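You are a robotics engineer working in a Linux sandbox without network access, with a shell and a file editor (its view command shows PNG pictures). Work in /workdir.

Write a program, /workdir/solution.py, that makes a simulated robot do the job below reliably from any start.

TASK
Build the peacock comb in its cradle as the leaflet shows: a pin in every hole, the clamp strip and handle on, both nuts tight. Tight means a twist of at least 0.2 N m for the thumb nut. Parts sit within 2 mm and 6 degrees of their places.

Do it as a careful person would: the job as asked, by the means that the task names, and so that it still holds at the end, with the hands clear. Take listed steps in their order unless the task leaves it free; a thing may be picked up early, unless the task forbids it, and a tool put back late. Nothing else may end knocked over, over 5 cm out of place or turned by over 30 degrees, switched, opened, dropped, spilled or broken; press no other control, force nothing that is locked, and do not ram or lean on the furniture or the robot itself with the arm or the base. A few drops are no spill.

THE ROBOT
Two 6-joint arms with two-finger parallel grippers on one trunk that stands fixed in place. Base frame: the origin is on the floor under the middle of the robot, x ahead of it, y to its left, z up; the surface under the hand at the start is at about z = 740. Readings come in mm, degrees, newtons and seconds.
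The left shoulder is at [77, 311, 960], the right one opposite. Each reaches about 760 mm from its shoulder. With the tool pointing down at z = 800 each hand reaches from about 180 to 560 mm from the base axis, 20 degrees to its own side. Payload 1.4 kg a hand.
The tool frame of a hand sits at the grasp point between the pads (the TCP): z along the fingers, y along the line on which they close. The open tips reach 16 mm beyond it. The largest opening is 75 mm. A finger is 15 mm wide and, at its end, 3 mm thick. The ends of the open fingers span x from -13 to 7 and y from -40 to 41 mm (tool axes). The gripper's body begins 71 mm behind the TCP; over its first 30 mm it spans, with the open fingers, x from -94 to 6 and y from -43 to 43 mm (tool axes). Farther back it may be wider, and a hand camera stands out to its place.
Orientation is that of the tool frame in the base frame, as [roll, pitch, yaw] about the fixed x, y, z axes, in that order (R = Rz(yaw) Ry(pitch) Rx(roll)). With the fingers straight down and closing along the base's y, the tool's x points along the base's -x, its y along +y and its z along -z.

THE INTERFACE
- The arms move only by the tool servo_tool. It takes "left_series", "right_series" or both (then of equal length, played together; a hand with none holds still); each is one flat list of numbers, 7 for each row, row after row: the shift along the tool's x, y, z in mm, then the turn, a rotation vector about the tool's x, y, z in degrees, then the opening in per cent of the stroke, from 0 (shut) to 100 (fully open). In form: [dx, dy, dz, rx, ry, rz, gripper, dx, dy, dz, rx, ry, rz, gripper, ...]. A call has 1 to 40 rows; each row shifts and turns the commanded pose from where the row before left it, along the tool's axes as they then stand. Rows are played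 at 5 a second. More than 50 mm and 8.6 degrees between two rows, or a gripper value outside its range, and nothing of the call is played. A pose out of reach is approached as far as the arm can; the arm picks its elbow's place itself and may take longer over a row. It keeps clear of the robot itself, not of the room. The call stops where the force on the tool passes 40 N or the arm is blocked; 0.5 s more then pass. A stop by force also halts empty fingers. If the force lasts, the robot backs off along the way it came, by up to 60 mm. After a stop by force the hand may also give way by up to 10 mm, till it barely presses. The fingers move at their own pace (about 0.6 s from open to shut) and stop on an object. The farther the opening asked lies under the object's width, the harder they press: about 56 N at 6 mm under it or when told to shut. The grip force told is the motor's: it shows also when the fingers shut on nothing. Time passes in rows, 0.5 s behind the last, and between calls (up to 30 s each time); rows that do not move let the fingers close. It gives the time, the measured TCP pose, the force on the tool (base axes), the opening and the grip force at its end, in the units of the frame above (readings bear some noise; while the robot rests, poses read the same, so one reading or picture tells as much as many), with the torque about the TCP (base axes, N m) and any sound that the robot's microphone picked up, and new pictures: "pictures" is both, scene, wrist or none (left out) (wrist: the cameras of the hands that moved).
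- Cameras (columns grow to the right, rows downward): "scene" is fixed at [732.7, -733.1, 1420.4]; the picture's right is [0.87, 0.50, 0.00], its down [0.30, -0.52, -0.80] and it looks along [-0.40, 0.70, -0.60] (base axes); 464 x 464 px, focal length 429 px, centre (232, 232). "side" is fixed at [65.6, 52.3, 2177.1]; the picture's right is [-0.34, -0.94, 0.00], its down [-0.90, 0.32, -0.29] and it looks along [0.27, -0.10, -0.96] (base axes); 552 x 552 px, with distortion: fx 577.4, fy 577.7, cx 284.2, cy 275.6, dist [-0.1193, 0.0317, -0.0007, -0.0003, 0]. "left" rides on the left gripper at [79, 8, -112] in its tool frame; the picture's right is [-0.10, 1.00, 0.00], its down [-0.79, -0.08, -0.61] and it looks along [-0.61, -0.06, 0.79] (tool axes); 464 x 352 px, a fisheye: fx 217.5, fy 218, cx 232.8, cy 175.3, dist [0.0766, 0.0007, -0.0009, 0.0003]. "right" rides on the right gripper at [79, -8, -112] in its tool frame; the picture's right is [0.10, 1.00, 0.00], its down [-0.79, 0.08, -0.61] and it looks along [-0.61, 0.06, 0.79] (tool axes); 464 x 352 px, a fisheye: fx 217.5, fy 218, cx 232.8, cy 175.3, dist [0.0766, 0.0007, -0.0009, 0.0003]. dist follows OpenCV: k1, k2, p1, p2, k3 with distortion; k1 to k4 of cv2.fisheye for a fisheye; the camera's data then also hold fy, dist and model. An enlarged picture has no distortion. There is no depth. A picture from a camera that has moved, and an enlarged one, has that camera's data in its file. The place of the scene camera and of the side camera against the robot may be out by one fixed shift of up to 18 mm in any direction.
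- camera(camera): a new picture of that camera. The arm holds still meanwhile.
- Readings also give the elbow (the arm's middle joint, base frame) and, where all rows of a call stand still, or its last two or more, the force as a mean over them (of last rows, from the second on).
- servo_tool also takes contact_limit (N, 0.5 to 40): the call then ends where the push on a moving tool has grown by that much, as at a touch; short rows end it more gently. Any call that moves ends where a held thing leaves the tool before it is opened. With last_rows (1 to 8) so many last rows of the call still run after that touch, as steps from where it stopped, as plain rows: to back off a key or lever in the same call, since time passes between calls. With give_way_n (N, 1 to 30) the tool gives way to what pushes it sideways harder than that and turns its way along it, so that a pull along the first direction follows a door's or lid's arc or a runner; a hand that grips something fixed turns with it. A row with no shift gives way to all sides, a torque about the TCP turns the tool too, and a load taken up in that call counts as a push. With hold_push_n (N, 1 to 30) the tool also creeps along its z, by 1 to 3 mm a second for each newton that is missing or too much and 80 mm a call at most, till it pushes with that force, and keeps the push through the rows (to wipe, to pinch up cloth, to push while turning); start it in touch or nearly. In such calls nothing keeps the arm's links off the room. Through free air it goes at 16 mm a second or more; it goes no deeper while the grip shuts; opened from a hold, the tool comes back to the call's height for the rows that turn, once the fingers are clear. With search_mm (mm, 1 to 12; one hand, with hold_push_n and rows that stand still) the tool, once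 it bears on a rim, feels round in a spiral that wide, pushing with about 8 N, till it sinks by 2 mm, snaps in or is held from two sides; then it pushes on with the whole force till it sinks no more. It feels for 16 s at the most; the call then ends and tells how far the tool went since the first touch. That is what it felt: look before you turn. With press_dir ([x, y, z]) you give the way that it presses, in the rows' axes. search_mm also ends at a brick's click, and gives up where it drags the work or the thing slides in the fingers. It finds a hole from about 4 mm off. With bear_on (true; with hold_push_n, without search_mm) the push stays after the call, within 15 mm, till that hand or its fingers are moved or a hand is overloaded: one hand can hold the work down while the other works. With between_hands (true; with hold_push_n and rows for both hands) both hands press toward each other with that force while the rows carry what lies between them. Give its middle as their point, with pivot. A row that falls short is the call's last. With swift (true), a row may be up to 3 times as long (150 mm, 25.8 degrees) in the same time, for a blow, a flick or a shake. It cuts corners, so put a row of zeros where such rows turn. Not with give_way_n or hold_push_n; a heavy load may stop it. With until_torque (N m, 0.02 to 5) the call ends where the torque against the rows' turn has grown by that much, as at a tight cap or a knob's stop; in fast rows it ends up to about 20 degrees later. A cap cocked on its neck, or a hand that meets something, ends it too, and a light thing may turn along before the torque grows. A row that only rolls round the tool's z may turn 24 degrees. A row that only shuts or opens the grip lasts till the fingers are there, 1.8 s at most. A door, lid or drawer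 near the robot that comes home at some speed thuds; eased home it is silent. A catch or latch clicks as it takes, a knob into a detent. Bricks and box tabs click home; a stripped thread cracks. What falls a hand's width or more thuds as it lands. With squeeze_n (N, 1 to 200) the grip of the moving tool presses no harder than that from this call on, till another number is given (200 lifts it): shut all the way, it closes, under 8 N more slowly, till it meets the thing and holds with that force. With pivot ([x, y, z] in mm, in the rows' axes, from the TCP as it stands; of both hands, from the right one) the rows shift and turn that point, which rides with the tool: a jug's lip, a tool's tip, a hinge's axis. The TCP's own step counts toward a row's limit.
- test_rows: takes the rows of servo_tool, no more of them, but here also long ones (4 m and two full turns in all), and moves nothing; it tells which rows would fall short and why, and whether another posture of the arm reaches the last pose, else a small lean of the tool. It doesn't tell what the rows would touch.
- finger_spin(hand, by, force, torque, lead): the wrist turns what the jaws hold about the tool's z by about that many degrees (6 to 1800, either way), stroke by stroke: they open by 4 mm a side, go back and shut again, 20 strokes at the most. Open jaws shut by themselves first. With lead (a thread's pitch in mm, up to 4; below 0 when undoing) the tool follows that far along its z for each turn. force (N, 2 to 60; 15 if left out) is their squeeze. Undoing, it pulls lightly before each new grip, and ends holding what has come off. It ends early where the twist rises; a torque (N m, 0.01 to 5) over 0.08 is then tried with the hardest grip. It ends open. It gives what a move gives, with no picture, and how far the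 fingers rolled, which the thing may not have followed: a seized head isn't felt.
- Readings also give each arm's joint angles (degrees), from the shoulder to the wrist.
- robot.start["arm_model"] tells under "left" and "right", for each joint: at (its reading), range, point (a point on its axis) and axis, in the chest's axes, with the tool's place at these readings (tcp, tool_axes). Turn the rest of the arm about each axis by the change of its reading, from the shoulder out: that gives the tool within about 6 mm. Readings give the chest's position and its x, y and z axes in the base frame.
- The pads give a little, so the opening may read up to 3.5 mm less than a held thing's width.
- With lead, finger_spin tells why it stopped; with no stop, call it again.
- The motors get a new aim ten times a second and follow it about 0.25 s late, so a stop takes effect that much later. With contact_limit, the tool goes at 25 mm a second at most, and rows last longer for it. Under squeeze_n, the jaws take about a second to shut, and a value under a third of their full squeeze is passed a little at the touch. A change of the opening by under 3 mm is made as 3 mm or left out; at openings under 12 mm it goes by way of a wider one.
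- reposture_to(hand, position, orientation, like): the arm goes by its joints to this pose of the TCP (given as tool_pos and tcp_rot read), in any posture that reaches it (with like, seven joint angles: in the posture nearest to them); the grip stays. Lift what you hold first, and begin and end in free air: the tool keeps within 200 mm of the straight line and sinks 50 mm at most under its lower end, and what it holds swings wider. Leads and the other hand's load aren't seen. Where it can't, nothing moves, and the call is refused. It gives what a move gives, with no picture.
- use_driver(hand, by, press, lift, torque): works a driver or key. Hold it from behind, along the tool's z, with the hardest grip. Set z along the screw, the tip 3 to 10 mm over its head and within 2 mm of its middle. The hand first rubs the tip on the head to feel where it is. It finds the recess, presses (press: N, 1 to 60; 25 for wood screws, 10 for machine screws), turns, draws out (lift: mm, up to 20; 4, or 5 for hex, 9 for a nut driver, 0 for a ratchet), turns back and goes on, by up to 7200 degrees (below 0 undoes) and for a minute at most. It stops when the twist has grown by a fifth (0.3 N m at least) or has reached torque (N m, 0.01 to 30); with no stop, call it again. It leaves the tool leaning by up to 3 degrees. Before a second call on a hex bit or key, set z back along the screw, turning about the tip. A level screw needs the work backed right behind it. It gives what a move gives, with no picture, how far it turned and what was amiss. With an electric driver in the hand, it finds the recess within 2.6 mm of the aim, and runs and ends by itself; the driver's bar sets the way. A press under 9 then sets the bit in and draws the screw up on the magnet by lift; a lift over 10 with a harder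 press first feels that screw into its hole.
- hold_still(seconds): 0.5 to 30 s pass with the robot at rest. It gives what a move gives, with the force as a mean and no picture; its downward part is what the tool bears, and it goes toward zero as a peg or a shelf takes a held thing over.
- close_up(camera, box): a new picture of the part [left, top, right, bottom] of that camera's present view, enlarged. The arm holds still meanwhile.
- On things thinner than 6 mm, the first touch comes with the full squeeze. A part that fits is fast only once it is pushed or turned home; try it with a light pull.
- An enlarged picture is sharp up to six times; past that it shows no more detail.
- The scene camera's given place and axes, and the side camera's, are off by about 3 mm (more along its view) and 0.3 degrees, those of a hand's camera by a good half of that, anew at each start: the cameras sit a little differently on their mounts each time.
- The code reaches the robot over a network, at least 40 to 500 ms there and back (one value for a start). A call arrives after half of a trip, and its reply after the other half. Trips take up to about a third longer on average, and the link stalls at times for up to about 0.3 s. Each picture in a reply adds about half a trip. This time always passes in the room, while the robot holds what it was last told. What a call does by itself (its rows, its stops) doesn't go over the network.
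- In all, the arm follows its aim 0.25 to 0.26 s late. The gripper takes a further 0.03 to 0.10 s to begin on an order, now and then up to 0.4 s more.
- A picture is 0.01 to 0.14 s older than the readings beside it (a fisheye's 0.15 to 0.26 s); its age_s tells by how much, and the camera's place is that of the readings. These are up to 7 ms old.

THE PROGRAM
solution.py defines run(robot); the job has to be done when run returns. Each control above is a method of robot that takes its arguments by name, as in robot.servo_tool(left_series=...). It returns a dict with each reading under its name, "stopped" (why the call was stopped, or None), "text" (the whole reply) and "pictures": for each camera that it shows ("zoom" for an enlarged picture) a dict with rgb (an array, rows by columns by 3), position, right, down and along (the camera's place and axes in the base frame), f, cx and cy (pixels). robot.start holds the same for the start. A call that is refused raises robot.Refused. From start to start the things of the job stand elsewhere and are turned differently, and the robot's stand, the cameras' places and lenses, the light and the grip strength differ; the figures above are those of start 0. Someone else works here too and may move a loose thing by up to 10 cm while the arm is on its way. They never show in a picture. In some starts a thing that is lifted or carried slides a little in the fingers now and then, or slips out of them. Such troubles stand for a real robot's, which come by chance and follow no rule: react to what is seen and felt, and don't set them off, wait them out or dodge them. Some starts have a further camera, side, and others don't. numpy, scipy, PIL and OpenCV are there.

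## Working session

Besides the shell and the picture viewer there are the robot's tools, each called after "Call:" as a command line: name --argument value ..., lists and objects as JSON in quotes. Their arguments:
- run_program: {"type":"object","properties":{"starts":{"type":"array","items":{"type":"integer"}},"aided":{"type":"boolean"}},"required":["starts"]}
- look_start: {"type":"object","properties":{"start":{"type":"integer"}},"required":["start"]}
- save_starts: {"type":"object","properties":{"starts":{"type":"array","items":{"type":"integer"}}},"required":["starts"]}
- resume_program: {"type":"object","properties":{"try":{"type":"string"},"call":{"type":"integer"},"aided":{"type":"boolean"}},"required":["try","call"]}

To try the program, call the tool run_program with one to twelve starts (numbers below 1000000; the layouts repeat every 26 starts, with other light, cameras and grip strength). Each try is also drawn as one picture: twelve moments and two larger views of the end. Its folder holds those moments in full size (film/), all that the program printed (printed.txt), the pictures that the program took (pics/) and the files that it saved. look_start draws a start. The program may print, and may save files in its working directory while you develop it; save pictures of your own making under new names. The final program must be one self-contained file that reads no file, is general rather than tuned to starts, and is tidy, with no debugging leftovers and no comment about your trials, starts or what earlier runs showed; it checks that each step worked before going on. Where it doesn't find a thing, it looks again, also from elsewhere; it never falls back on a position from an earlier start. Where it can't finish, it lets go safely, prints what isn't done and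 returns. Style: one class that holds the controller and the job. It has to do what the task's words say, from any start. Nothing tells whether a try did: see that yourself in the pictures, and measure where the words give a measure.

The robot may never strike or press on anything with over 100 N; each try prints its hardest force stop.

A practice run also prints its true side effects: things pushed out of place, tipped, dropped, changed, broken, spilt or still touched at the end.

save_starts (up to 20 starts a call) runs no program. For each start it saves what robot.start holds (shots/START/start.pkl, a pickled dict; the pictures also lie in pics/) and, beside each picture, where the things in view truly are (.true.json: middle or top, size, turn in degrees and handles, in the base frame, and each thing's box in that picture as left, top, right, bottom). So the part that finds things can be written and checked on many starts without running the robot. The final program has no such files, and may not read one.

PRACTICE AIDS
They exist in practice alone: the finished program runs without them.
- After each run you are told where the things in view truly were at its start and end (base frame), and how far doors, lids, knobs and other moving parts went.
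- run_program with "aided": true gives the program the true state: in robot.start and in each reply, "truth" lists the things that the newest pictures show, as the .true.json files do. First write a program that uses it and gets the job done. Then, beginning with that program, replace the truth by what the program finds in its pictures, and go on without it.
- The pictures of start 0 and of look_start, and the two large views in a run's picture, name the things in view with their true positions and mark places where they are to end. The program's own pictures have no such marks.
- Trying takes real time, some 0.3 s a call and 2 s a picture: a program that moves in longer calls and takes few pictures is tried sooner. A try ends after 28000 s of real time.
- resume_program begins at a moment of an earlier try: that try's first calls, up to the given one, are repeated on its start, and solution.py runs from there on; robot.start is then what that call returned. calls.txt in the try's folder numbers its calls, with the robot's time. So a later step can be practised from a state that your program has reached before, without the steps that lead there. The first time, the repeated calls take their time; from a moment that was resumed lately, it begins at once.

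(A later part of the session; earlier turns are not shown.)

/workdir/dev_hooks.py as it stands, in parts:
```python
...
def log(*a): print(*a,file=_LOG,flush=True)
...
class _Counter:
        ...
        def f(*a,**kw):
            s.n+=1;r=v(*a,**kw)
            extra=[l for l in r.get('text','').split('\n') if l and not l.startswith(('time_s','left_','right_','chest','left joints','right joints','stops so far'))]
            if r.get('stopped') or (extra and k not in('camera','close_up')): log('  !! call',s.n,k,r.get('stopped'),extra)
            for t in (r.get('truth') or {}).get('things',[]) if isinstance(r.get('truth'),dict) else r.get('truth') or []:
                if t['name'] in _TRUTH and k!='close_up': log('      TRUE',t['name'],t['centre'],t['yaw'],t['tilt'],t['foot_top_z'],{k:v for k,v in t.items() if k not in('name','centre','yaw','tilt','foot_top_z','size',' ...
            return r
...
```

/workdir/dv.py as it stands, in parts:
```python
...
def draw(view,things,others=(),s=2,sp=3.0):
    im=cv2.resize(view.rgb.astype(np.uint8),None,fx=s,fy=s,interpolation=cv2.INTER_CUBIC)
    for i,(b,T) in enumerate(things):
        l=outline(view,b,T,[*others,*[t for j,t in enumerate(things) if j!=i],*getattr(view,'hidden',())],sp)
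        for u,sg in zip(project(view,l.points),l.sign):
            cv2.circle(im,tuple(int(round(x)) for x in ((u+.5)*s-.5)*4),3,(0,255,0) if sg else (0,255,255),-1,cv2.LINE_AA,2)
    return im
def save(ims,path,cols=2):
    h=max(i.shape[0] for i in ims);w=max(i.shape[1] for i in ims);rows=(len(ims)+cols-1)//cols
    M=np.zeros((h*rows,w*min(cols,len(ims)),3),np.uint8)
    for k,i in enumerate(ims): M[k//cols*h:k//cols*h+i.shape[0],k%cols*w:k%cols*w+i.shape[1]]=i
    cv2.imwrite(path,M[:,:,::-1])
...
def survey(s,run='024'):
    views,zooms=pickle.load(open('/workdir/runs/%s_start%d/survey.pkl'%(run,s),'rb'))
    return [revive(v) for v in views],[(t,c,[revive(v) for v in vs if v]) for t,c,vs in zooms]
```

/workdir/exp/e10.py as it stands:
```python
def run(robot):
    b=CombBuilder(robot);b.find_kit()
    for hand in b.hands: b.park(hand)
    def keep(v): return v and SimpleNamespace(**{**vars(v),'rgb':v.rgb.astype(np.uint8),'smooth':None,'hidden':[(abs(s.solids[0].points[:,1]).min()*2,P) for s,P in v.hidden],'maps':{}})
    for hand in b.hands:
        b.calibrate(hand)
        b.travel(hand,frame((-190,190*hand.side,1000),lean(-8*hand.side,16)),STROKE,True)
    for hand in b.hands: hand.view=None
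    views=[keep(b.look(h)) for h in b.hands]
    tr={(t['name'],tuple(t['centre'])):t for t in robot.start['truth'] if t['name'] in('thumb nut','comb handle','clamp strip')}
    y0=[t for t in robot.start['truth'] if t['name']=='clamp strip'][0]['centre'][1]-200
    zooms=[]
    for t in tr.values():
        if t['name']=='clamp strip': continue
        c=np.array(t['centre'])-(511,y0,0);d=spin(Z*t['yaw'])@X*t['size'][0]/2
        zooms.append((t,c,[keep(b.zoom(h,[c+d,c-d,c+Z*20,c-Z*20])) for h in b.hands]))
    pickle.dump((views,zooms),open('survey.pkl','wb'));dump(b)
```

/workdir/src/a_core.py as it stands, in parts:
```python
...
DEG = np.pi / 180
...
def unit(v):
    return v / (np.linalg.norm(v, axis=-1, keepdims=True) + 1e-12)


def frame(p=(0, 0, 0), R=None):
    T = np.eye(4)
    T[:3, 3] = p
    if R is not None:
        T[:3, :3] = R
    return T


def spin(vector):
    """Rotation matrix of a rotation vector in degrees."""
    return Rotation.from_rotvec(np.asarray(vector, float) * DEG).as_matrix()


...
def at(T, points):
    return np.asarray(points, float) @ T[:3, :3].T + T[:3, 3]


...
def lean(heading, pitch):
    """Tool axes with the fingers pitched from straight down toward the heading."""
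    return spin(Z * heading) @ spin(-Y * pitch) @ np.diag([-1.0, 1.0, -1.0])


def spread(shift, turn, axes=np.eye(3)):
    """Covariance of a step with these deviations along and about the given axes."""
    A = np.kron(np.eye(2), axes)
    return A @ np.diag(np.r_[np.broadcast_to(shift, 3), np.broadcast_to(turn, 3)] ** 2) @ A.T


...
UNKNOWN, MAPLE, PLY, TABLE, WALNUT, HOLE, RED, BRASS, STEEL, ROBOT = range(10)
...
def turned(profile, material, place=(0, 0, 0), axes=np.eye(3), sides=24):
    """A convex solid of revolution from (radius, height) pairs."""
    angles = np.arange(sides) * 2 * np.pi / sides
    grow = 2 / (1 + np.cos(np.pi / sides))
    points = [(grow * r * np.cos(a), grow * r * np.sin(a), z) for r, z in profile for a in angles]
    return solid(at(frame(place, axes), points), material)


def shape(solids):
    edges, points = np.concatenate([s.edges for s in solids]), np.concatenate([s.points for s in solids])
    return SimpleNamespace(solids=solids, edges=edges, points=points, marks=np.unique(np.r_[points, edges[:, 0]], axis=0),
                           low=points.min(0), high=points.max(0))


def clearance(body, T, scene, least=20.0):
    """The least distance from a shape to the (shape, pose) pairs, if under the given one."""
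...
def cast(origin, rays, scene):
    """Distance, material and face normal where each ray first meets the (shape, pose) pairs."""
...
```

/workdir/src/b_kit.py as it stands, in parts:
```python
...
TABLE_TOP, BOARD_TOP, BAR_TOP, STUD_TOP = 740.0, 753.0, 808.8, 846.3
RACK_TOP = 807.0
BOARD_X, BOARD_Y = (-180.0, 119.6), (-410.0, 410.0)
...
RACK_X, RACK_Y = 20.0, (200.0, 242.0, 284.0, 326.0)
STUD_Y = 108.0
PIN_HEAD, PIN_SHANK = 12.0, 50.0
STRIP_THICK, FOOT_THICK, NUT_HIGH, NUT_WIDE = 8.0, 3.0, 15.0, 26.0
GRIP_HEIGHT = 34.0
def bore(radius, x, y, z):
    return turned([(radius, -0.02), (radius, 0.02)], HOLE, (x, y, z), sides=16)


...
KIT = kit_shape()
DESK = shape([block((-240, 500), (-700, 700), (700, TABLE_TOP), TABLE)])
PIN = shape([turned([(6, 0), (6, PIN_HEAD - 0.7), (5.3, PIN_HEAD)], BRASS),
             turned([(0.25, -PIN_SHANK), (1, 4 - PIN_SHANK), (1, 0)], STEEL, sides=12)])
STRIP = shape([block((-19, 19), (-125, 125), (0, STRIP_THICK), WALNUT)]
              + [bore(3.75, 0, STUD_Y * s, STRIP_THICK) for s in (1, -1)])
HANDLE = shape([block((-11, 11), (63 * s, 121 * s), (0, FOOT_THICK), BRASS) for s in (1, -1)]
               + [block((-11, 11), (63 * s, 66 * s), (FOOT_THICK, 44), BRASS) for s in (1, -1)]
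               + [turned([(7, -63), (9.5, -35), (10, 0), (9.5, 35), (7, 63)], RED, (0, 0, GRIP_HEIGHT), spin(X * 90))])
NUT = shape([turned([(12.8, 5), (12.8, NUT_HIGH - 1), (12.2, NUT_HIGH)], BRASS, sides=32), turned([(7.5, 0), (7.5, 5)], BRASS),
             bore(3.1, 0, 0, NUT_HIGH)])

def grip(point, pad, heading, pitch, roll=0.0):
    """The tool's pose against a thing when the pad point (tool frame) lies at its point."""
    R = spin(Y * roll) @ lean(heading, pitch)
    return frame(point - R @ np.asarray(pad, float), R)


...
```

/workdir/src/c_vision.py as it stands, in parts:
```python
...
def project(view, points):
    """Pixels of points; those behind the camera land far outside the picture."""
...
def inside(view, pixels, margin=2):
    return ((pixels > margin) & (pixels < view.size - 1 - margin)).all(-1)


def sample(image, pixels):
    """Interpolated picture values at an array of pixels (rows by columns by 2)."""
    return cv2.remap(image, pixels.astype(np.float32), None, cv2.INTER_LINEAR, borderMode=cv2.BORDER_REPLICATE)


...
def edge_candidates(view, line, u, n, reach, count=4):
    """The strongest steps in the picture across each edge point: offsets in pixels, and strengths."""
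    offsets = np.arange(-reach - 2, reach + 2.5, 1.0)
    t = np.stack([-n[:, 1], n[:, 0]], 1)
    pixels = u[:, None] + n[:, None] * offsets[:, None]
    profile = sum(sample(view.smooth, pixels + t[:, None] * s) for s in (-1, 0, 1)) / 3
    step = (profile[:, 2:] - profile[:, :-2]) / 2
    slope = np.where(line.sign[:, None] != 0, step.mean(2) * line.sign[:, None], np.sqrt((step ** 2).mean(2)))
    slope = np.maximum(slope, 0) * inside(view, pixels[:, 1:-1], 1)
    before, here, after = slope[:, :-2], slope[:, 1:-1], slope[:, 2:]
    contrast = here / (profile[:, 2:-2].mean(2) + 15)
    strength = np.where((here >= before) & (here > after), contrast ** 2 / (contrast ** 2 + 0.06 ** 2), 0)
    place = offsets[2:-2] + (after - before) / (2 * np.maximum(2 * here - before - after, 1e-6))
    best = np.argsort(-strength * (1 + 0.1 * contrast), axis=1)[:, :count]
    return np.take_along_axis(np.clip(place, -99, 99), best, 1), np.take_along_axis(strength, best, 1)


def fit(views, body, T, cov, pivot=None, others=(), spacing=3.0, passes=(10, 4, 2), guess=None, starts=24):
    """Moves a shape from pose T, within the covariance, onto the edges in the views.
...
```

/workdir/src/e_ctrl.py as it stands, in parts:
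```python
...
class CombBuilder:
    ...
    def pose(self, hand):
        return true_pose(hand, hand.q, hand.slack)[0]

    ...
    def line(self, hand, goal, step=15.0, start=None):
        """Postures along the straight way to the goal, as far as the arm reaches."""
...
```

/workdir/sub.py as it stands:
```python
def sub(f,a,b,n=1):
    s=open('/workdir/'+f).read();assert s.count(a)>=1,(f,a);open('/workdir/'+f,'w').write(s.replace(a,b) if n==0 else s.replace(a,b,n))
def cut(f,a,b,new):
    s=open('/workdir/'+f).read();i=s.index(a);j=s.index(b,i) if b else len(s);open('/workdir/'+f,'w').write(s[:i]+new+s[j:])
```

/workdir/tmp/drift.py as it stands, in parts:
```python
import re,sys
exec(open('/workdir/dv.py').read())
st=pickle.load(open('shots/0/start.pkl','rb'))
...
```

View /workdir/tmp/a.png

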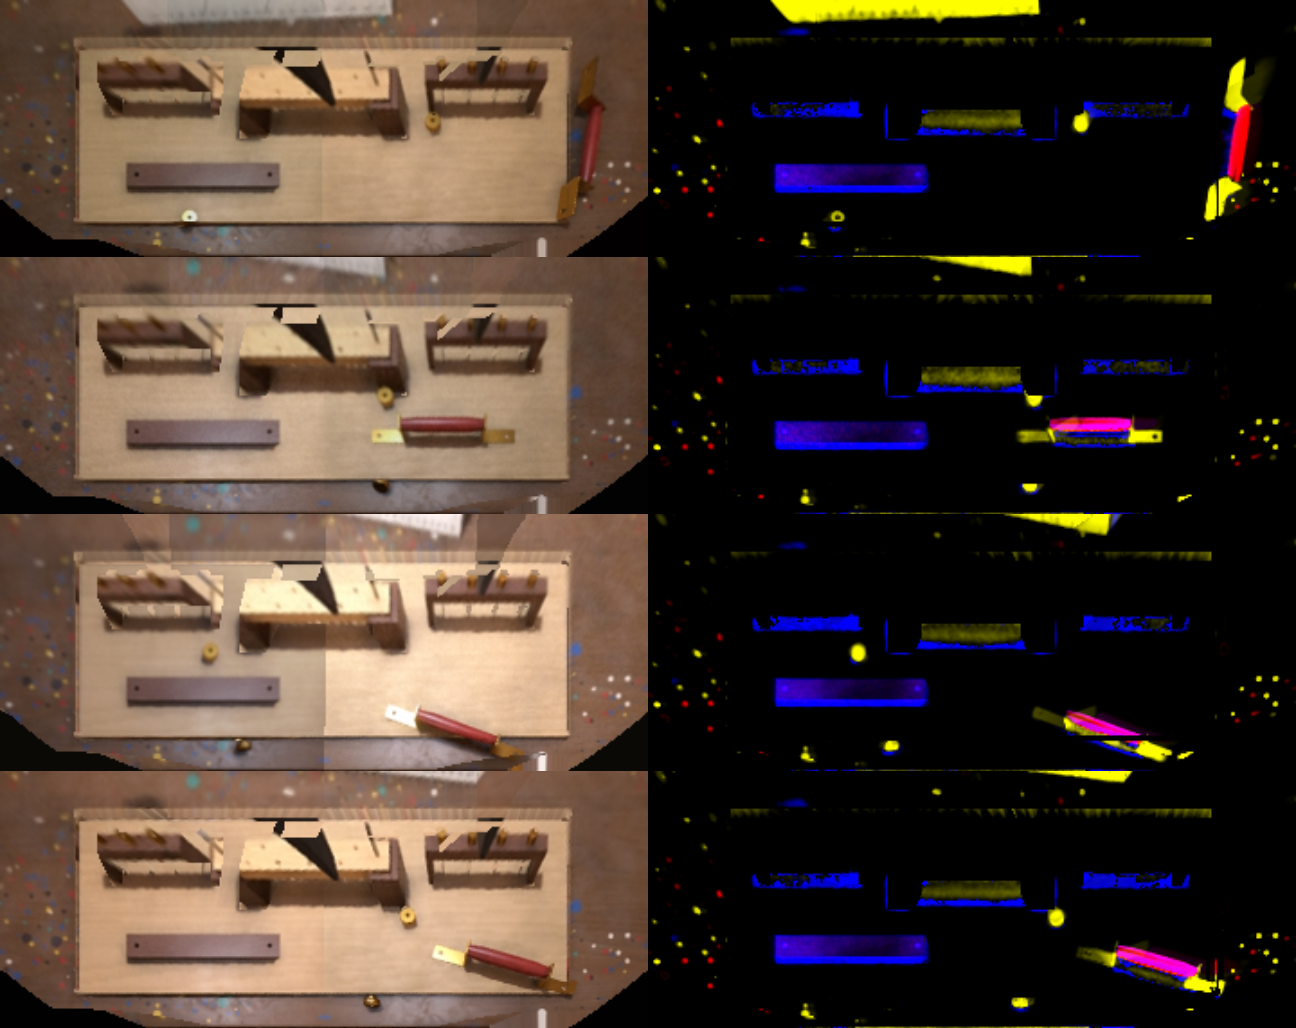

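```bash
cd /workdir && python3 - <<'EOF'
from sub import *
cut('src/b_kit.py','''


def grip(''',None,'''

def ground(points):
    x, y = points[..., 0], points[..., 1]
    return np.where((x > BOARD_X[0]) & (x < BOARD_X[1]) & (np.abs(y) < BOARD_Y[1]), BOARD_TOP, TABLE_TOP)


def grip(point, pad, heading, pitch, roll=0.0):
    """The tool's pose against a thing when the pad point (tool frame) lies at its point."""
    R = spin(Y * roll) @ lean(heading, pitch)
    return frame(point - R @ np.asarray(pad, float), R)


def kind(name, body, width, opening, grips, entry, leads, turns, patch, tilts):
    """What is known of a part: how it shows and lies, how it can be held (with a cost for each way) and how it goes in place.

    The patch is the material, middle, length and width of what shows best; the tilts are pairs of an angle
    at which the part may lie and the number of directions in which to try that.
    """
    material, middle, *size = patch
    rests = []
    for R in (spin(Z * a) @ spin(Y * tilt) for tilt, count in tilts for a in np.arange(count) * 360 / count):
        rests.append(frame(np.r_[-(R @ middle)[:2], -(body.points @ R[2]).min()], R))
    return SimpleNamespace(name=name, body=body, width=width, opening=opening, grips=sorted(grips, key=lambda g: g[0]),
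                           entry=entry, leads=np.array(leads, float), round=turns > 2,
                           turns=[frame(R=spin(Z * a)) for a in np.arange(turns) * 360 / turns],
                           material=material, middle=middle, size=size, rests=rests)


STUDS = [(0, STUD_Y * s, 0) for s in (1, -1)]
PINS = kind('pin', PIN, 12, 26, [(((p - 36) / 12) ** 2, grip(Z * 7.5, (1.5, 0, 12), 0, p)) for p in range(24, 70, 6)],
            BAR_TOP + PIN_SHANK, [-Z * PIN_SHANK], 24, (BRASS, Z * 6, 13, 13), [(90, 24), (180, 1)])
STRIPS = kind('strip', STRIP, 38, 54, [(((p - 24) / 12) ** 2 + (y / 20) ** 2 + (d - 9) / 2, grip((0, y, 4), (0, 0, d), -90, p))
                                      for p in range(12, 43, 6) for y in (0, 15, 30) for d in (9, 13)], STUD_TOP, STUDS, 2,
              (WALNUT, Z * 4, 246, 38), [(0, 1)])
HANDLES = kind('handle', HANDLE, 20, 42, [(((p - 24) / 12) ** 2 + (y / 20) ** 2 + (r / 20) ** 2, grip((0, y, GRIP_HEIGHT), (0, 0, 6), -90, p, r))
                                         for p in range(12, 43, 6) for y in (0, 15) for r in (-15, 0, 15)], STUD_TOP, STUDS, 2,
               (RED, Z * GRIP_HEIGHT, 124, 20), [(0, 1), (25, 2), (65, 2), (90, 2), (115, 2)])
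NUTS = kind('nut', NUT, 25.6, 42, [(((p - 22) / 12) ** 2, grip(Z * 10, (1, 0, 11.5), 0, p)) for p in range(16, 66, 6)], STUD_TOP, [np.zeros(3)], 24,
            (BRASS, Z * 9, 24, 24), [(0, 1), (25, 6), (50, 10), (90, 12), (135, 6), (180, 1)])
''')
sub('src/b_kit.py','''turned([(7, -63), (9.5, -35), (10, 0), (9.5, 35), (7, 63)], RED, (0, 0, GRIP_HEIGHT), spin(X * 90))])''','''turned([(7, -63), (10, -35), (10.7, 0), (10, 35), (7, 63)], RED, (0, 0, GRIP_HEIGHT), spin(X * 90))]
               + [bore(3.5, 0, STUD_Y * s, FOOT_THICK) for s in (1, -1)])''')
s=open('src/c_vision.py').read().rstrip('\n')+'''


CELL = 3.0
FLOOR_PLAN = np.moveaxis(np.mgrid[-237:150:CELL, -540:540:CELL], 0, -1)


def tints(view, scene):
    """A picture laid flat on the work surface: where it is bare as far as known, and where a part's colour shows there."""
    points = np.dstack([FLOOR_PLAN, cv2.blur(ground(FLOOR_PLAN), (5, 5)) + 8])
    eye, pixels = view.pose[:3, 3], project(view, points)
    _, material, normal = cast(eye, unit(points - eye).reshape(-1, 3), [*scene, *view.hidden])
    material = np.where(normal[:, 2] > 0.9, material, UNKNOWN).reshape(points.shape[:2]) * inside(view, pixels)
    r, g, b = np.moveaxis(np.log(sample(view.smooth, pixels) + 6), 2, 0)
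    colour = np.dstack([g - b, r - g, (r + g) / 2])
    odd, bare = np.zeros(colour.shape), np.zeros(material.shape)
    for zone in (PLY, TABLE):
        mask = cv2.erode((material == zone).astype(np.uint8), np.ones((2, 2))).astype(float)
        usual = (colour * mask[..., None]).sum((0, 1)) / (mask.sum() + 1e-9)
        for size in (0.5, 0.35, 0.25):
            plain = mask / (1 + (np.linalg.norm((colour - usual) * (3, 3, 1), axis=2) / size) ** 4)
            usual = cv2.GaussianBlur(colour * plain[..., None], (0, 0), 12) / (cv2.GaussianBlur(plain, (0, 0), 12)[..., None] + 1e-9)
        odd += (colour - usual) * mask[..., None]
        bare += mask
    yellow, red, light = np.moveaxis(odd, 2, 0)
    shares = {BRASS: np.maximum((yellow - 0.1) / 0.35, (light - 0.15) / 0.2 * (red < 0)),
              RED: (red - yellow - 0.15) / 0.4, WALNUT: (-light - 0.2) / 0.3 * (yellow < 0.1)}
    return points, bare, {material: np.clip(share, 0, 1) for material, share in shares.items()}


def spots(view, scene, kind, count):
    """The likeliest places of a kind of part in a picture: score, the camera, a point on the ray and a heading."""
    points, bare, shares = tints(view, scene)
    length, width = kind.size
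    n = int(length / CELL / 2) + 4
    cells = np.moveaxis(np.mgrid[-n:n + 1, -n:n + 1], 0, -1) * CELL
    headings = [0] if kind.round else range(0, 180, 4)
    scores = []
    for heading in headings:
        x, y = np.moveaxis(cells @ spin(Z * heading)[:2, :2], -1, 0)
        beyond = np.hypot(x, np.maximum(np.abs(y) - (length - width) / 2, 0)) - width / 2
        core, seen, rim = (cv2.filter2D(image, -1, mask / mask.sum(), borderType=cv2.BORDER_CONSTANT) for image, mask in (
            (shares[kind.material], beyond < 0), (bare, beyond < 0), (shares[kind.material], (beyond > 5) & (beyond < 11))))
        scores.append(core / (0.25 + 0.75 * seen) - rim)
    best, heading, result = np.max(scores, 0), np.argmax(scores, 0), []
    for _ in range(count):
        k = np.unravel_index(best.argmax(), best.shape)
        result.append(SimpleNamespace(score=best[k], eye=view.pose[:3, 3], point=points[k], heading=headings[heading[k]]))
        best[np.linalg.norm(points - points[k], axis=2) < 10 + length / 2] = 0
    return result


def rest_poses(kind, spot):
    """The ways in which a part may lie with its patch on a spot's ray."""
    poses = []
    for rest in kind.rests:
        level = ground(spot.point)
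        ray = spot.point - spot.eye
        middle = spot.eye + ray * (level + at(rest, kind.middle)[2] - spot.eye[2]) / ray[2]
        poses.append(frame((*middle[:2], level), spin(Z * spot.heading)) @ rest)
    return poses


def fit_part(views, kind, T, cov, others, pivot=None, passes=(30, 10, 4), guess=None):
    """Fits a part, leaving out the turn about its own axis if it is round."""
    if kind.round:
        flat = np.eye(6)
        flat[3:, 3:] -= np.outer(T[:3, 2], T[:3, 2])
        cov = flat @ cov @ flat
    return fit(views, kind.body, T, cov, at(T, kind.middle) if pivot is None else pivot, others, 4, passes, guess)


def fit_any(views, kind, poses, shift, others):
    """The best fit of a part from several rough poses."""
    def attempt(T, passes, guess=None):
        cov = spread(shift, 10) if kind.round else spread(shift, (3, 10, 3), T[:3, :3])
        return fit_part(views, kind, T, cov, others, passes=passes, guess=guess)
    rough = sorted(((attempt(T, (30, 10)), T) for T in poses), key=lambda pair: -pair[0].support)
    return max((attempt(T, (10, 4, 4), seen.pose) for seen, T in rough[:5]), key=lambda seen: seen.support)


'''
open('src/c_vision.py','w').write(s)
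EOF
cat > tmp/det.py <<'EOF'
exec(open('/workdir/dv.py').read())
ims=[]
for s in map(int,sys.argv[1:]):
    views,zooms=survey(s)
    scene=[(KIT,np.eye(4)),(DESK,np.eye(4))]+[(PIN,frame((RACK_X,y*sd,RACK_TOP))) for sd in (1,-1) for y in RACK_Y]+[(STRIP,frame((-105,200,761)))]
    for K,name in ((HANDLES,'comb handle'),(NUTS,'thumb nut')):
        S=sorted([p for v in views for p in spots(v,scene,K,6 if K.round else 1)],key=lambda p:-p.score)
        print(s,K.name,' '.join('%.2f(%d,%d)'%(p.score,*p.point[:2]) for p in S[:9]))
        for t,c,vs in zooms:
            if t['name']!=name: continue
            near=[p for p in S if np.linalg.norm(p.point[:2]-c[:2])<(15 if K.round else 70)]
            if not near: print('   MISSED',c);continue
            for v in vs: v.faith=25
            t0=time.time();r=fit_any(vs,K,rest_poses(K,near[0]),(4,4,3) if K.round else 6,scene)
            mid=at(r.pose,Z*(7.5 if K.round else 22))
            print('    rank',[p is near[0] for p in S].index(True),'err',mid-c,'tilt %.0f/%d'%(np.arccos(r.pose[2,2].clip(-1,1))/DEG,t['tilt']),'found %.2f sup %.0f n %d'%(r.found,r.support,r.count),'%.1fs'%(time.time()-t0))
            if t['tilt']>5 or r.found<0.25: ims+=[cv2.resize(draw(v,[(K.body,r.pose)],scene,1,5),(300,300),interpolation=cv2.INTER_AREA) for v in vs]
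            if not K.round: scene=scene+[(K.body,r.pose)]
if ims: save(ims,'tmp/a.png',6)
EOF
python3 tmp/det.py 1 3 4 5 8 9 12 15
```

```text
1 handle 0.96(-45,-447) 0.59(-45,-450)
    rank 0 err [ 0.04 -0.41 -0.15] tilt 117/118 found 0.54 sup 219 n 621 0.7s
1 nut 0.94(-15,-183) 0.87(-174,228) 0.83(-15,-183) 0.79(-210,267) 0.73(-174,222) 0.46(-219,279) 0.42(120,-390) 0.42(120,0) 0.39(120,393)
    rank 1 err [-0.56  0.53  0.86] tilt 2/0 found 0.51 sup 57 n 159 0.9s
    rank 0 err [ 0.02 -0.04  0.52] tilt 3/0 found 0.56 sup 53 n 137 0.8s
3 handle 0.84(-54,-423) 0.82(-60,-366)
    rank 1 err [-0.37 -0.28  0.64] tilt 4/4 found 0.50 sup 226 n 680 0.8s
3 nut 0.96(-162,231) 0.92(-171,-159) 0.90(-159,231) 0.85(-171,-153) 0.76(-210,267) 0.46(-216,-363) 0.45(-219,279) 0.42(120,-390) 0.37(-213,-354)
    rank 1 err [-0.4   0.01  0.75] tilt 2/0 found 0.53 sup 61 n 163 0.8s
    rank 0 err [-0.2   0.54  0.63] tilt 1/0 found 0.49 sup 54 n 156 0.8s
4 handle 0.93(-87,-246) 0.91(-90,-198)
    rank 0 err [-0.13 -0.12 -0.39] tilt 0/0 found 0.53 sup 266 n 743 0.9s
4 nut 0.92(-45,-105) 0.92(-192,-102) 0.90(-45,-105) 0.89(-189,-99) 0.76(-210,267) 0.68(-216,-354) 0.47(-219,279) 0.44(120,-390) 0.40(-108,-150)
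    rank 0 err [-0.08 -0.12  0.39] tilt 3/0 found 0.58 sup 59 n 147 0.8s
    rank 1 err [-4.1   0.51  2.22] tilt 122/53 found 0.44 sup 55 n 219 0.8s
5 handle 0.86(-168,-225) 0.81(-168,-264)
    rank 0 err [-0.6  -0.16  0.33] tilt 4/4 found 0.45 sup 250 n 806 0.9s
5 nut 0.94(-42,189) 0.93(-42,189) 0.82(-192,138) 0.78(-195,132) 0.78(-216,-354) 0.76(-210,267) 0.68(-186,-237) 0.56(-162,-171) 0.45(-219,279)
    rank 2 err [-2.04 -0.45 -6.51] tilt 31/90 found 0.33 sup 36 n 154 0.8s
    rank 0 err [-0.18 -0.03  0.72] tilt 3/0 found 0.58 sup 58 n 141 0.7s
8 handle 0.93(-111,-327) 0.71(-108,-360)
    rank 0 err [ 0.04 -0.58 -0.71] tilt 1/0 found 0.47 sup 249 n 743 0.9s
8 nut 0.96(-192,-24) 0.92(-192,-21) 0.80(-45,-60) 0.79(-45,-60) 0.77(-210,267) 0.53(-216,-354) 0.47(-216,-363) 0.45(-219,279) 0.42(120,-390)
    rank 2 err [0.03 0.06 5.08] tilt 175/0 found 0.51 sup 63 n 217 0.8s
    rank 0 err [0.17 0.42 0.08] tilt 48/48 found 0.52 sup 60 n 164 0.8s
9 handle 0.95(-45,-327) 0.82(-39,-402)
    rank 0 err [-0.13 -0.12 -0.21] tilt 1/0 found 0.51 sup 231 n 674 0.8s
9 nut 0.98(-195,0) 0.97(-192,-3) 0.88(-174,240) 0.73(-210,267) 0.44(-219,279) 0.42(120,393) 0.38(120,-390) 0.33(-42,456) 0.33(-213,-354)
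    rank 2 err [-0.46  0.55  0.99] tilt 2/0 found 0.50 sup 55 n 158 0.8s
    rank 0 err [-0.3   0.41  1.  ] tilt 1/0 found 0.58 sup 67 n 165 0.9s
12 handle 0.92(-141,-132) 0.91(-141,-87)
    rank 0 err [-0.58 -0.14  0.28] tilt 0/0 found 0.51 sup 272 n 774 0.9s
12 nut 1.00(-195,147) 0.94(-63,-144) 0.93(-195,150) 0.90(-60,-144) 0.78(-210,267) 0.52(-171,-63) 0.45(-216,-366) 0.41(-219,279) 0.39(120,-387)
    rank 1 err [-0.32  0.14  0.78] tilt 4/0 found 0.59 sup 59 n 145 0.8s
    rank 0 err [-0.44 -0.46  1.28] tilt 20/20 found 0.60 sup 66 n 156 0.8s
15 handle 0.94(-129,-309) 0.89(-126,-351)
    rank 0 err [-0.28 -0.14 -0.16] tilt 0/0 found 0.52 sup 306 n 857 0.9s
15 nut 0.95(-54,-144) 0.89(-54,-141) 0.88(-192,-81) 0.83(-192,-87) 0.73(-210,267) 0.45(-219,279) 0.43(120,-390) 0.38(120,393) 0.32(-42,456)
    rank 2 err [-2.62  0.22 -3.31] tilt 138/90 found 0.32 sup 40 n 222 0.8s
    rank 0 err [-0.18  0.11  0.62] tilt 3/0 found 0.65 sup 67 n 148 0.8s
```

View /workdir/tmp/a.png

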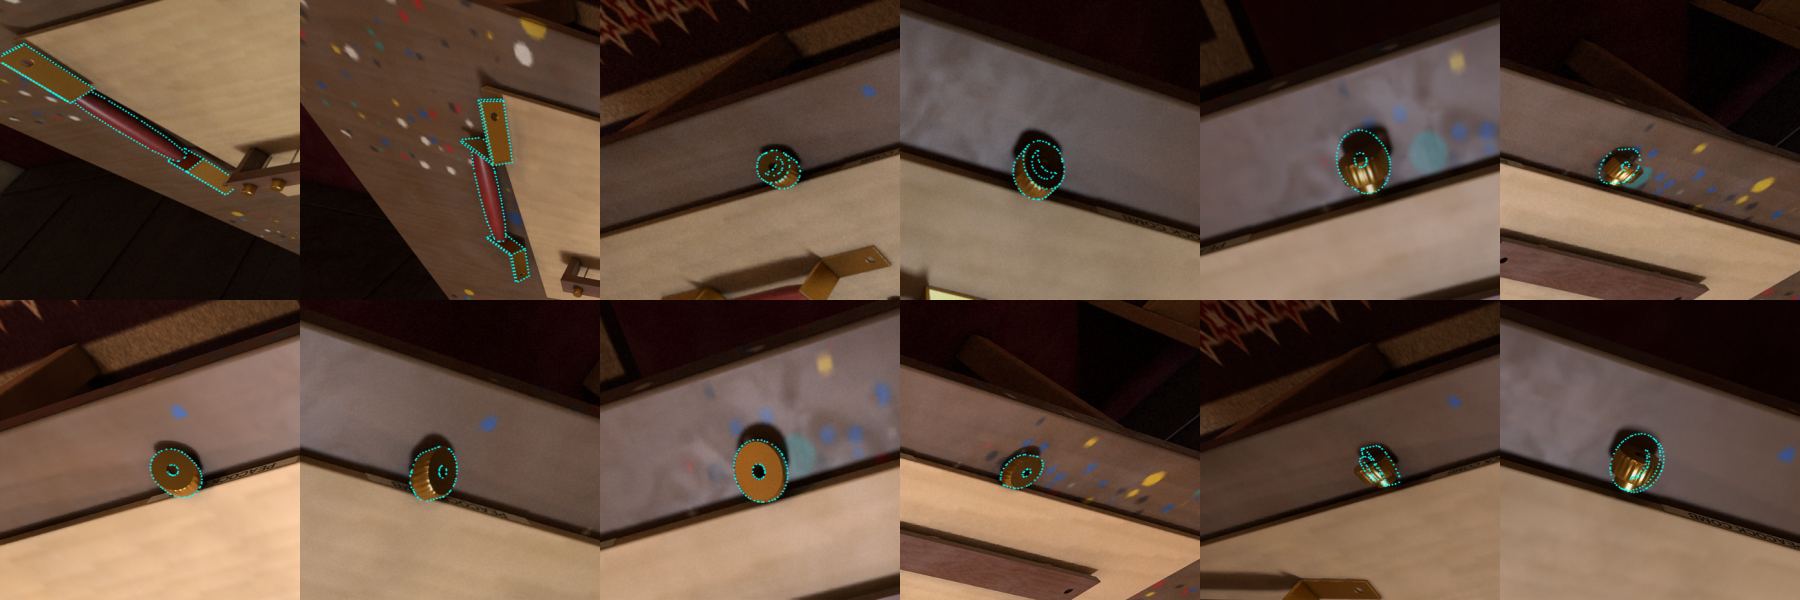

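```bash
cd /workdir && cp -r src old/src_024 && python3 - <<'EOF'
from sub import *
sub('src/c_vision.py','''    best = np.argsort(-strength * (1 + 0.1 * contrast)''','''    brass = np.log((profile[..., 1] + 6) / (profile[..., 2] + 6)) + np.maximum(0, profile[..., 1] - 225) / 40
    toward = np.diff((line.material == BRASS).astype(int))
    strength *= np.where(toward != 0, 0.55 + 0.45 * np.tanh(toward * (brass[:, 4:] - brass[:, :-4]) / 0.1 - 0.5), 1)
    best = np.argsort(-strength * (1 + 0.1 * contrast)''')
cut('src/c_vision.py','def fit_any',None,'''def fit_any(views, kind, poses, shift, others):
    """The best fit of a resting part from several rough poses."""
    def attempt(T, passes, guess=None):
        cov = spread(shift, 10) if kind.round else spread(shift, (3, 10, 3), T[:3, :3])
        seen = fit_part(views, kind, T, cov, others, passes=passes, guess=guess)
        afloat = clearance(kind.body, seen.pose, others)
        seen.merit = seen.found / (1 + (max(0, abs(afloat) - 1) / 4) ** 2)
        return seen
    rough = sorted(((attempt(T, (30, 10)), T) for T in poses), key=lambda pair: -pair[0].merit)
    ALL[:] = sorted((attempt(T, (10, 4, 4), seen.pose) for seen, T in rough[:8]), key=lambda seen: -seen.merit)
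    return ALL[0]
ALL=[]


''')
sub('tmp/det.py','''            if t['tilt']>5''','''            if K.round: print('        ',' | '.join('%.2f %.2f t%.0f a%.0f'%(x.merit,x.found,np.arccos(x.pose[2,2].clip(-1,1))/DEG,np.arctan2(x.pose[1,2],x.pose[0,2])/DEG) for x in ALL[:6]))
            if t['tilt']>5''')
sub('tmp/det.py',"        print(s,K.name,","        if 0: print(s,K.name,")
sub('tmp/det.py',"print('    rank'","print(s,K.name,'rank'")
EOF
python3 tmp/det.py 1 3 4 5 8 9 12 15
```

```text
1 handle rank 0 err [ 0.02 -0.42 -0.15] tilt 117/118 found 0.53 sup 215 n 619 0.8s
1 nut rank 1 err [-0.56  0.55  0.78] tilt 2/0 found 0.41 sup 45 n 159 0.9s
         0.41 0.41 t2 a44 | 0.40 0.40 t3 a27 | 0.39 0.39 t3 a60 | 0.39 0.39 t5 a148 | 0.39 0.39 t3 a110 | 0.39 0.39 t1 a70
1 nut rank 0 err [ 0.08 -0.07  0.49] tilt 3/0 found 0.39 sup 37 n 138 0.9s
         0.39 0.39 t3 a-3 | 0.39 0.39 t4 a3 | 0.39 0.39 t3 a6 | 0.37 0.37 t3 a-15 | 0.37 0.37 t2 a5 | 0.36 0.36 t2 a-19
3 handle rank 1 err [-0.38 -0.26  0.65] tilt 4/4 found 0.46 sup 210 n 681 1.0s
3 nut rank 1 err [-0.37 -0.08  0.63] tilt 3/0 found 0.42 sup 48 n 164 0.9s
         0.42 0.42 t3 a-44 | 0.41 0.41 t3 a-68 | 0.41 0.41 t3 a-32 | 0.40 0.40 t3 a-58 | 0.40 0.40 t2 a-41 | 0.37 0.37 t4 a-134
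3 nut rank 0 err [-0.28  0.79  0.37] tilt 3/0 found 0.41 sup 43 n 151 0.9s
         0.41 0.41 t3 a53 | 0.40 0.40 t2 a83 | 0.39 0.39 t2 a54 | 0.39 0.39 t3 a24 | 0.38 0.38 t2 a63 | 0.35 0.35 t7 a160
4 handle rank 0 err [-0.13 -0.13 -0.39] tilt 0/0 found 0.52 sup 259 n 736 1.0s
4 nut rank 0 err [-0.04 -0.18  0.43] tilt 4/0 found 0.31 sup 31 n 144 0.9s
         0.31 0.31 t4 a-0 | 0.28 0.28 t4 a-15 | 0.28 0.28 t175 a161 | 0.22 0.22 t11 a1 | 0.22 0.23 t142 a31 | 0.20 0.20 t89 a116
4 nut rank 1 err [-0.46 -0.16 -0.13] tilt 56/53 found 0.46 sup 48 n 150 0.9s
         0.46 0.46 t56 a170 | 0.45 0.45 t57 a170 | 0.45 0.45 t56 a169 | 0.44 0.44 t57 a169 | 0.43 0.43 t122 a-9 | 0.39 0.39 t148 a45
5 handle rank 0 err [-0.65 -0.18  0.36] tilt 4/4 found 0.42 sup 229 n 800 1.1s
5 nut rank 2 err [-0.59  0.55 -0.05] tilt 91/90 found 0.44 sup 40 n 130 1.0s
         0.44 0.44 t91 a-179 | 0.23 0.23 t89 a94 | 0.21 0.21 t86 a111 | 0.21 0.21 t26 a-130 | 0.20 0.20 t31 a119 | 0.19 0.19 t35 a-145
5 nut rank 0 err [-0.27 -0.02  0.86] tilt 5/0 found 0.40 sup 39 n 140 0.9s
         0.40 0.40 t5 a6 | 0.40 0.40 t4 a-1 | 0.40 0.40 t3 a13 | 0.39 0.39 t4 a24 | 0.27 0.39 t175 a-163 | 0.26 0.28 t141 a2
8 handle rank 0 err [ 0.03 -0.55 -0.67] tilt 1/0 found 0.46 sup 246 n 742 1.1s
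8 nut rank 2 err [-0.31  0.11  0.84] tilt 4/0 found 0.44 sup 45 n 148 0.9s
         0.44 0.44 t4 a-16 | 0.43 0.43 t4 a-12 | 0.42 0.42 t4 a-8 | 0.42 0.42 t4 a0 | 0.30 0.42 t175 a156 | 0.24 0.24 t136 a-51
8 nut rank 0 err [0.18 0.42 0.03] tilt 47/48 found 0.47 sup 53 n 163 1.0s
         0.47 0.47 t47 a153 | 0.45 0.45 t46 a154 | 0.45 0.45 t48 a155 | 0.36 0.36 t128 a-18 | 0.34 0.34 t35 a128 | 0.33 0.33 t4 a178
9 handle rank 0 err [-0.11 -0.13 -0.25] tilt 1/0 found 0.50 sup 226 n 673 1.1s
9 nut rank 2 err [-0.43  0.68  0.8 ] tilt 2/0 found 0.41 sup 45 n 157 1.0s
         0.41 0.41 t2 a60 | 0.41 0.41 t3 a49 | 0.40 0.40 t3 a34 | 0.40 0.40 t3 a99 | 0.40 0.40 t1 a91 | 0.40 0.40 t2 a120
9 nut rank 0 err [-0.21  0.24  1.08] tilt 2/0 found 0.39 sup 46 n 167 1.0s
         0.39 0.39 t2 a127 | 0.39 0.39 t2 a30 | 0.39 0.39 t174 a-177 | 0.38 0.38 t2 a-116 | 0.38 0.38 t7 a5 | 0.37 0.37 t1 a-96
12 handle rank 0 err [-0.61 -0.13  0.3 ] tilt 0/0 found 0.47 sup 251 n 773 1.1s
12 nut rank 1 err [-0.39  0.07  0.85] tilt 4/0 found 0.46 sup 48 n 149 0.9s
         0.46 0.46 t4 a1 | 0.45 0.45 t5 a-7 | 0.44 0.44 t4 a-9 | 0.43 0.43 t5 a-17 | 0.31 0.33 t141 a10 | 0.30 0.41 t175 a172
12 nut rank 0 err [-0.43 -0.51  1.31] tilt 20/20 found 0.53 sup 57 n 155 1.0s
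         0.53 0.53 t20 a180 | 0.50 0.50 t20 a-179 | 0.50 0.50 t19 a-178 | 0.50 0.50 t19 a179 | 0.50 0.50 t19 a-179 | 0.49 0.49 t21 a-179
15 handle rank 0 err [-0.18 -0.15 -0.38] tilt 1/0 found 0.52 sup 282 n 796 1.1s
15 nut rank 2 err [ 0.13 -0.23 -0.59] tilt 91/90 found 0.59 sup 55 n 132 0.9s
         0.59 0.59 t91 a180 | 0.26 0.27 t12 a57 | 0.25 0.25 t18 a25 | 0.25 0.25 t84 a5 | 0.24 0.25 t85 a-94 | 0.23 0.23 t49 a176
15 nut rank 0 err [-0.18  0.11  0.65] tilt 4/0 found 0.49 sup 51 n 146 0.9s
         0.49 0.49 t4 a1 | 0.47 0.47 t3 a-16 | 0.47 0.47 t3 a-16 | 0.46 0.46 t3 a-8 | 0.44 0.44 t3 a-22 | 0.44 0.44 t2 a-12
```

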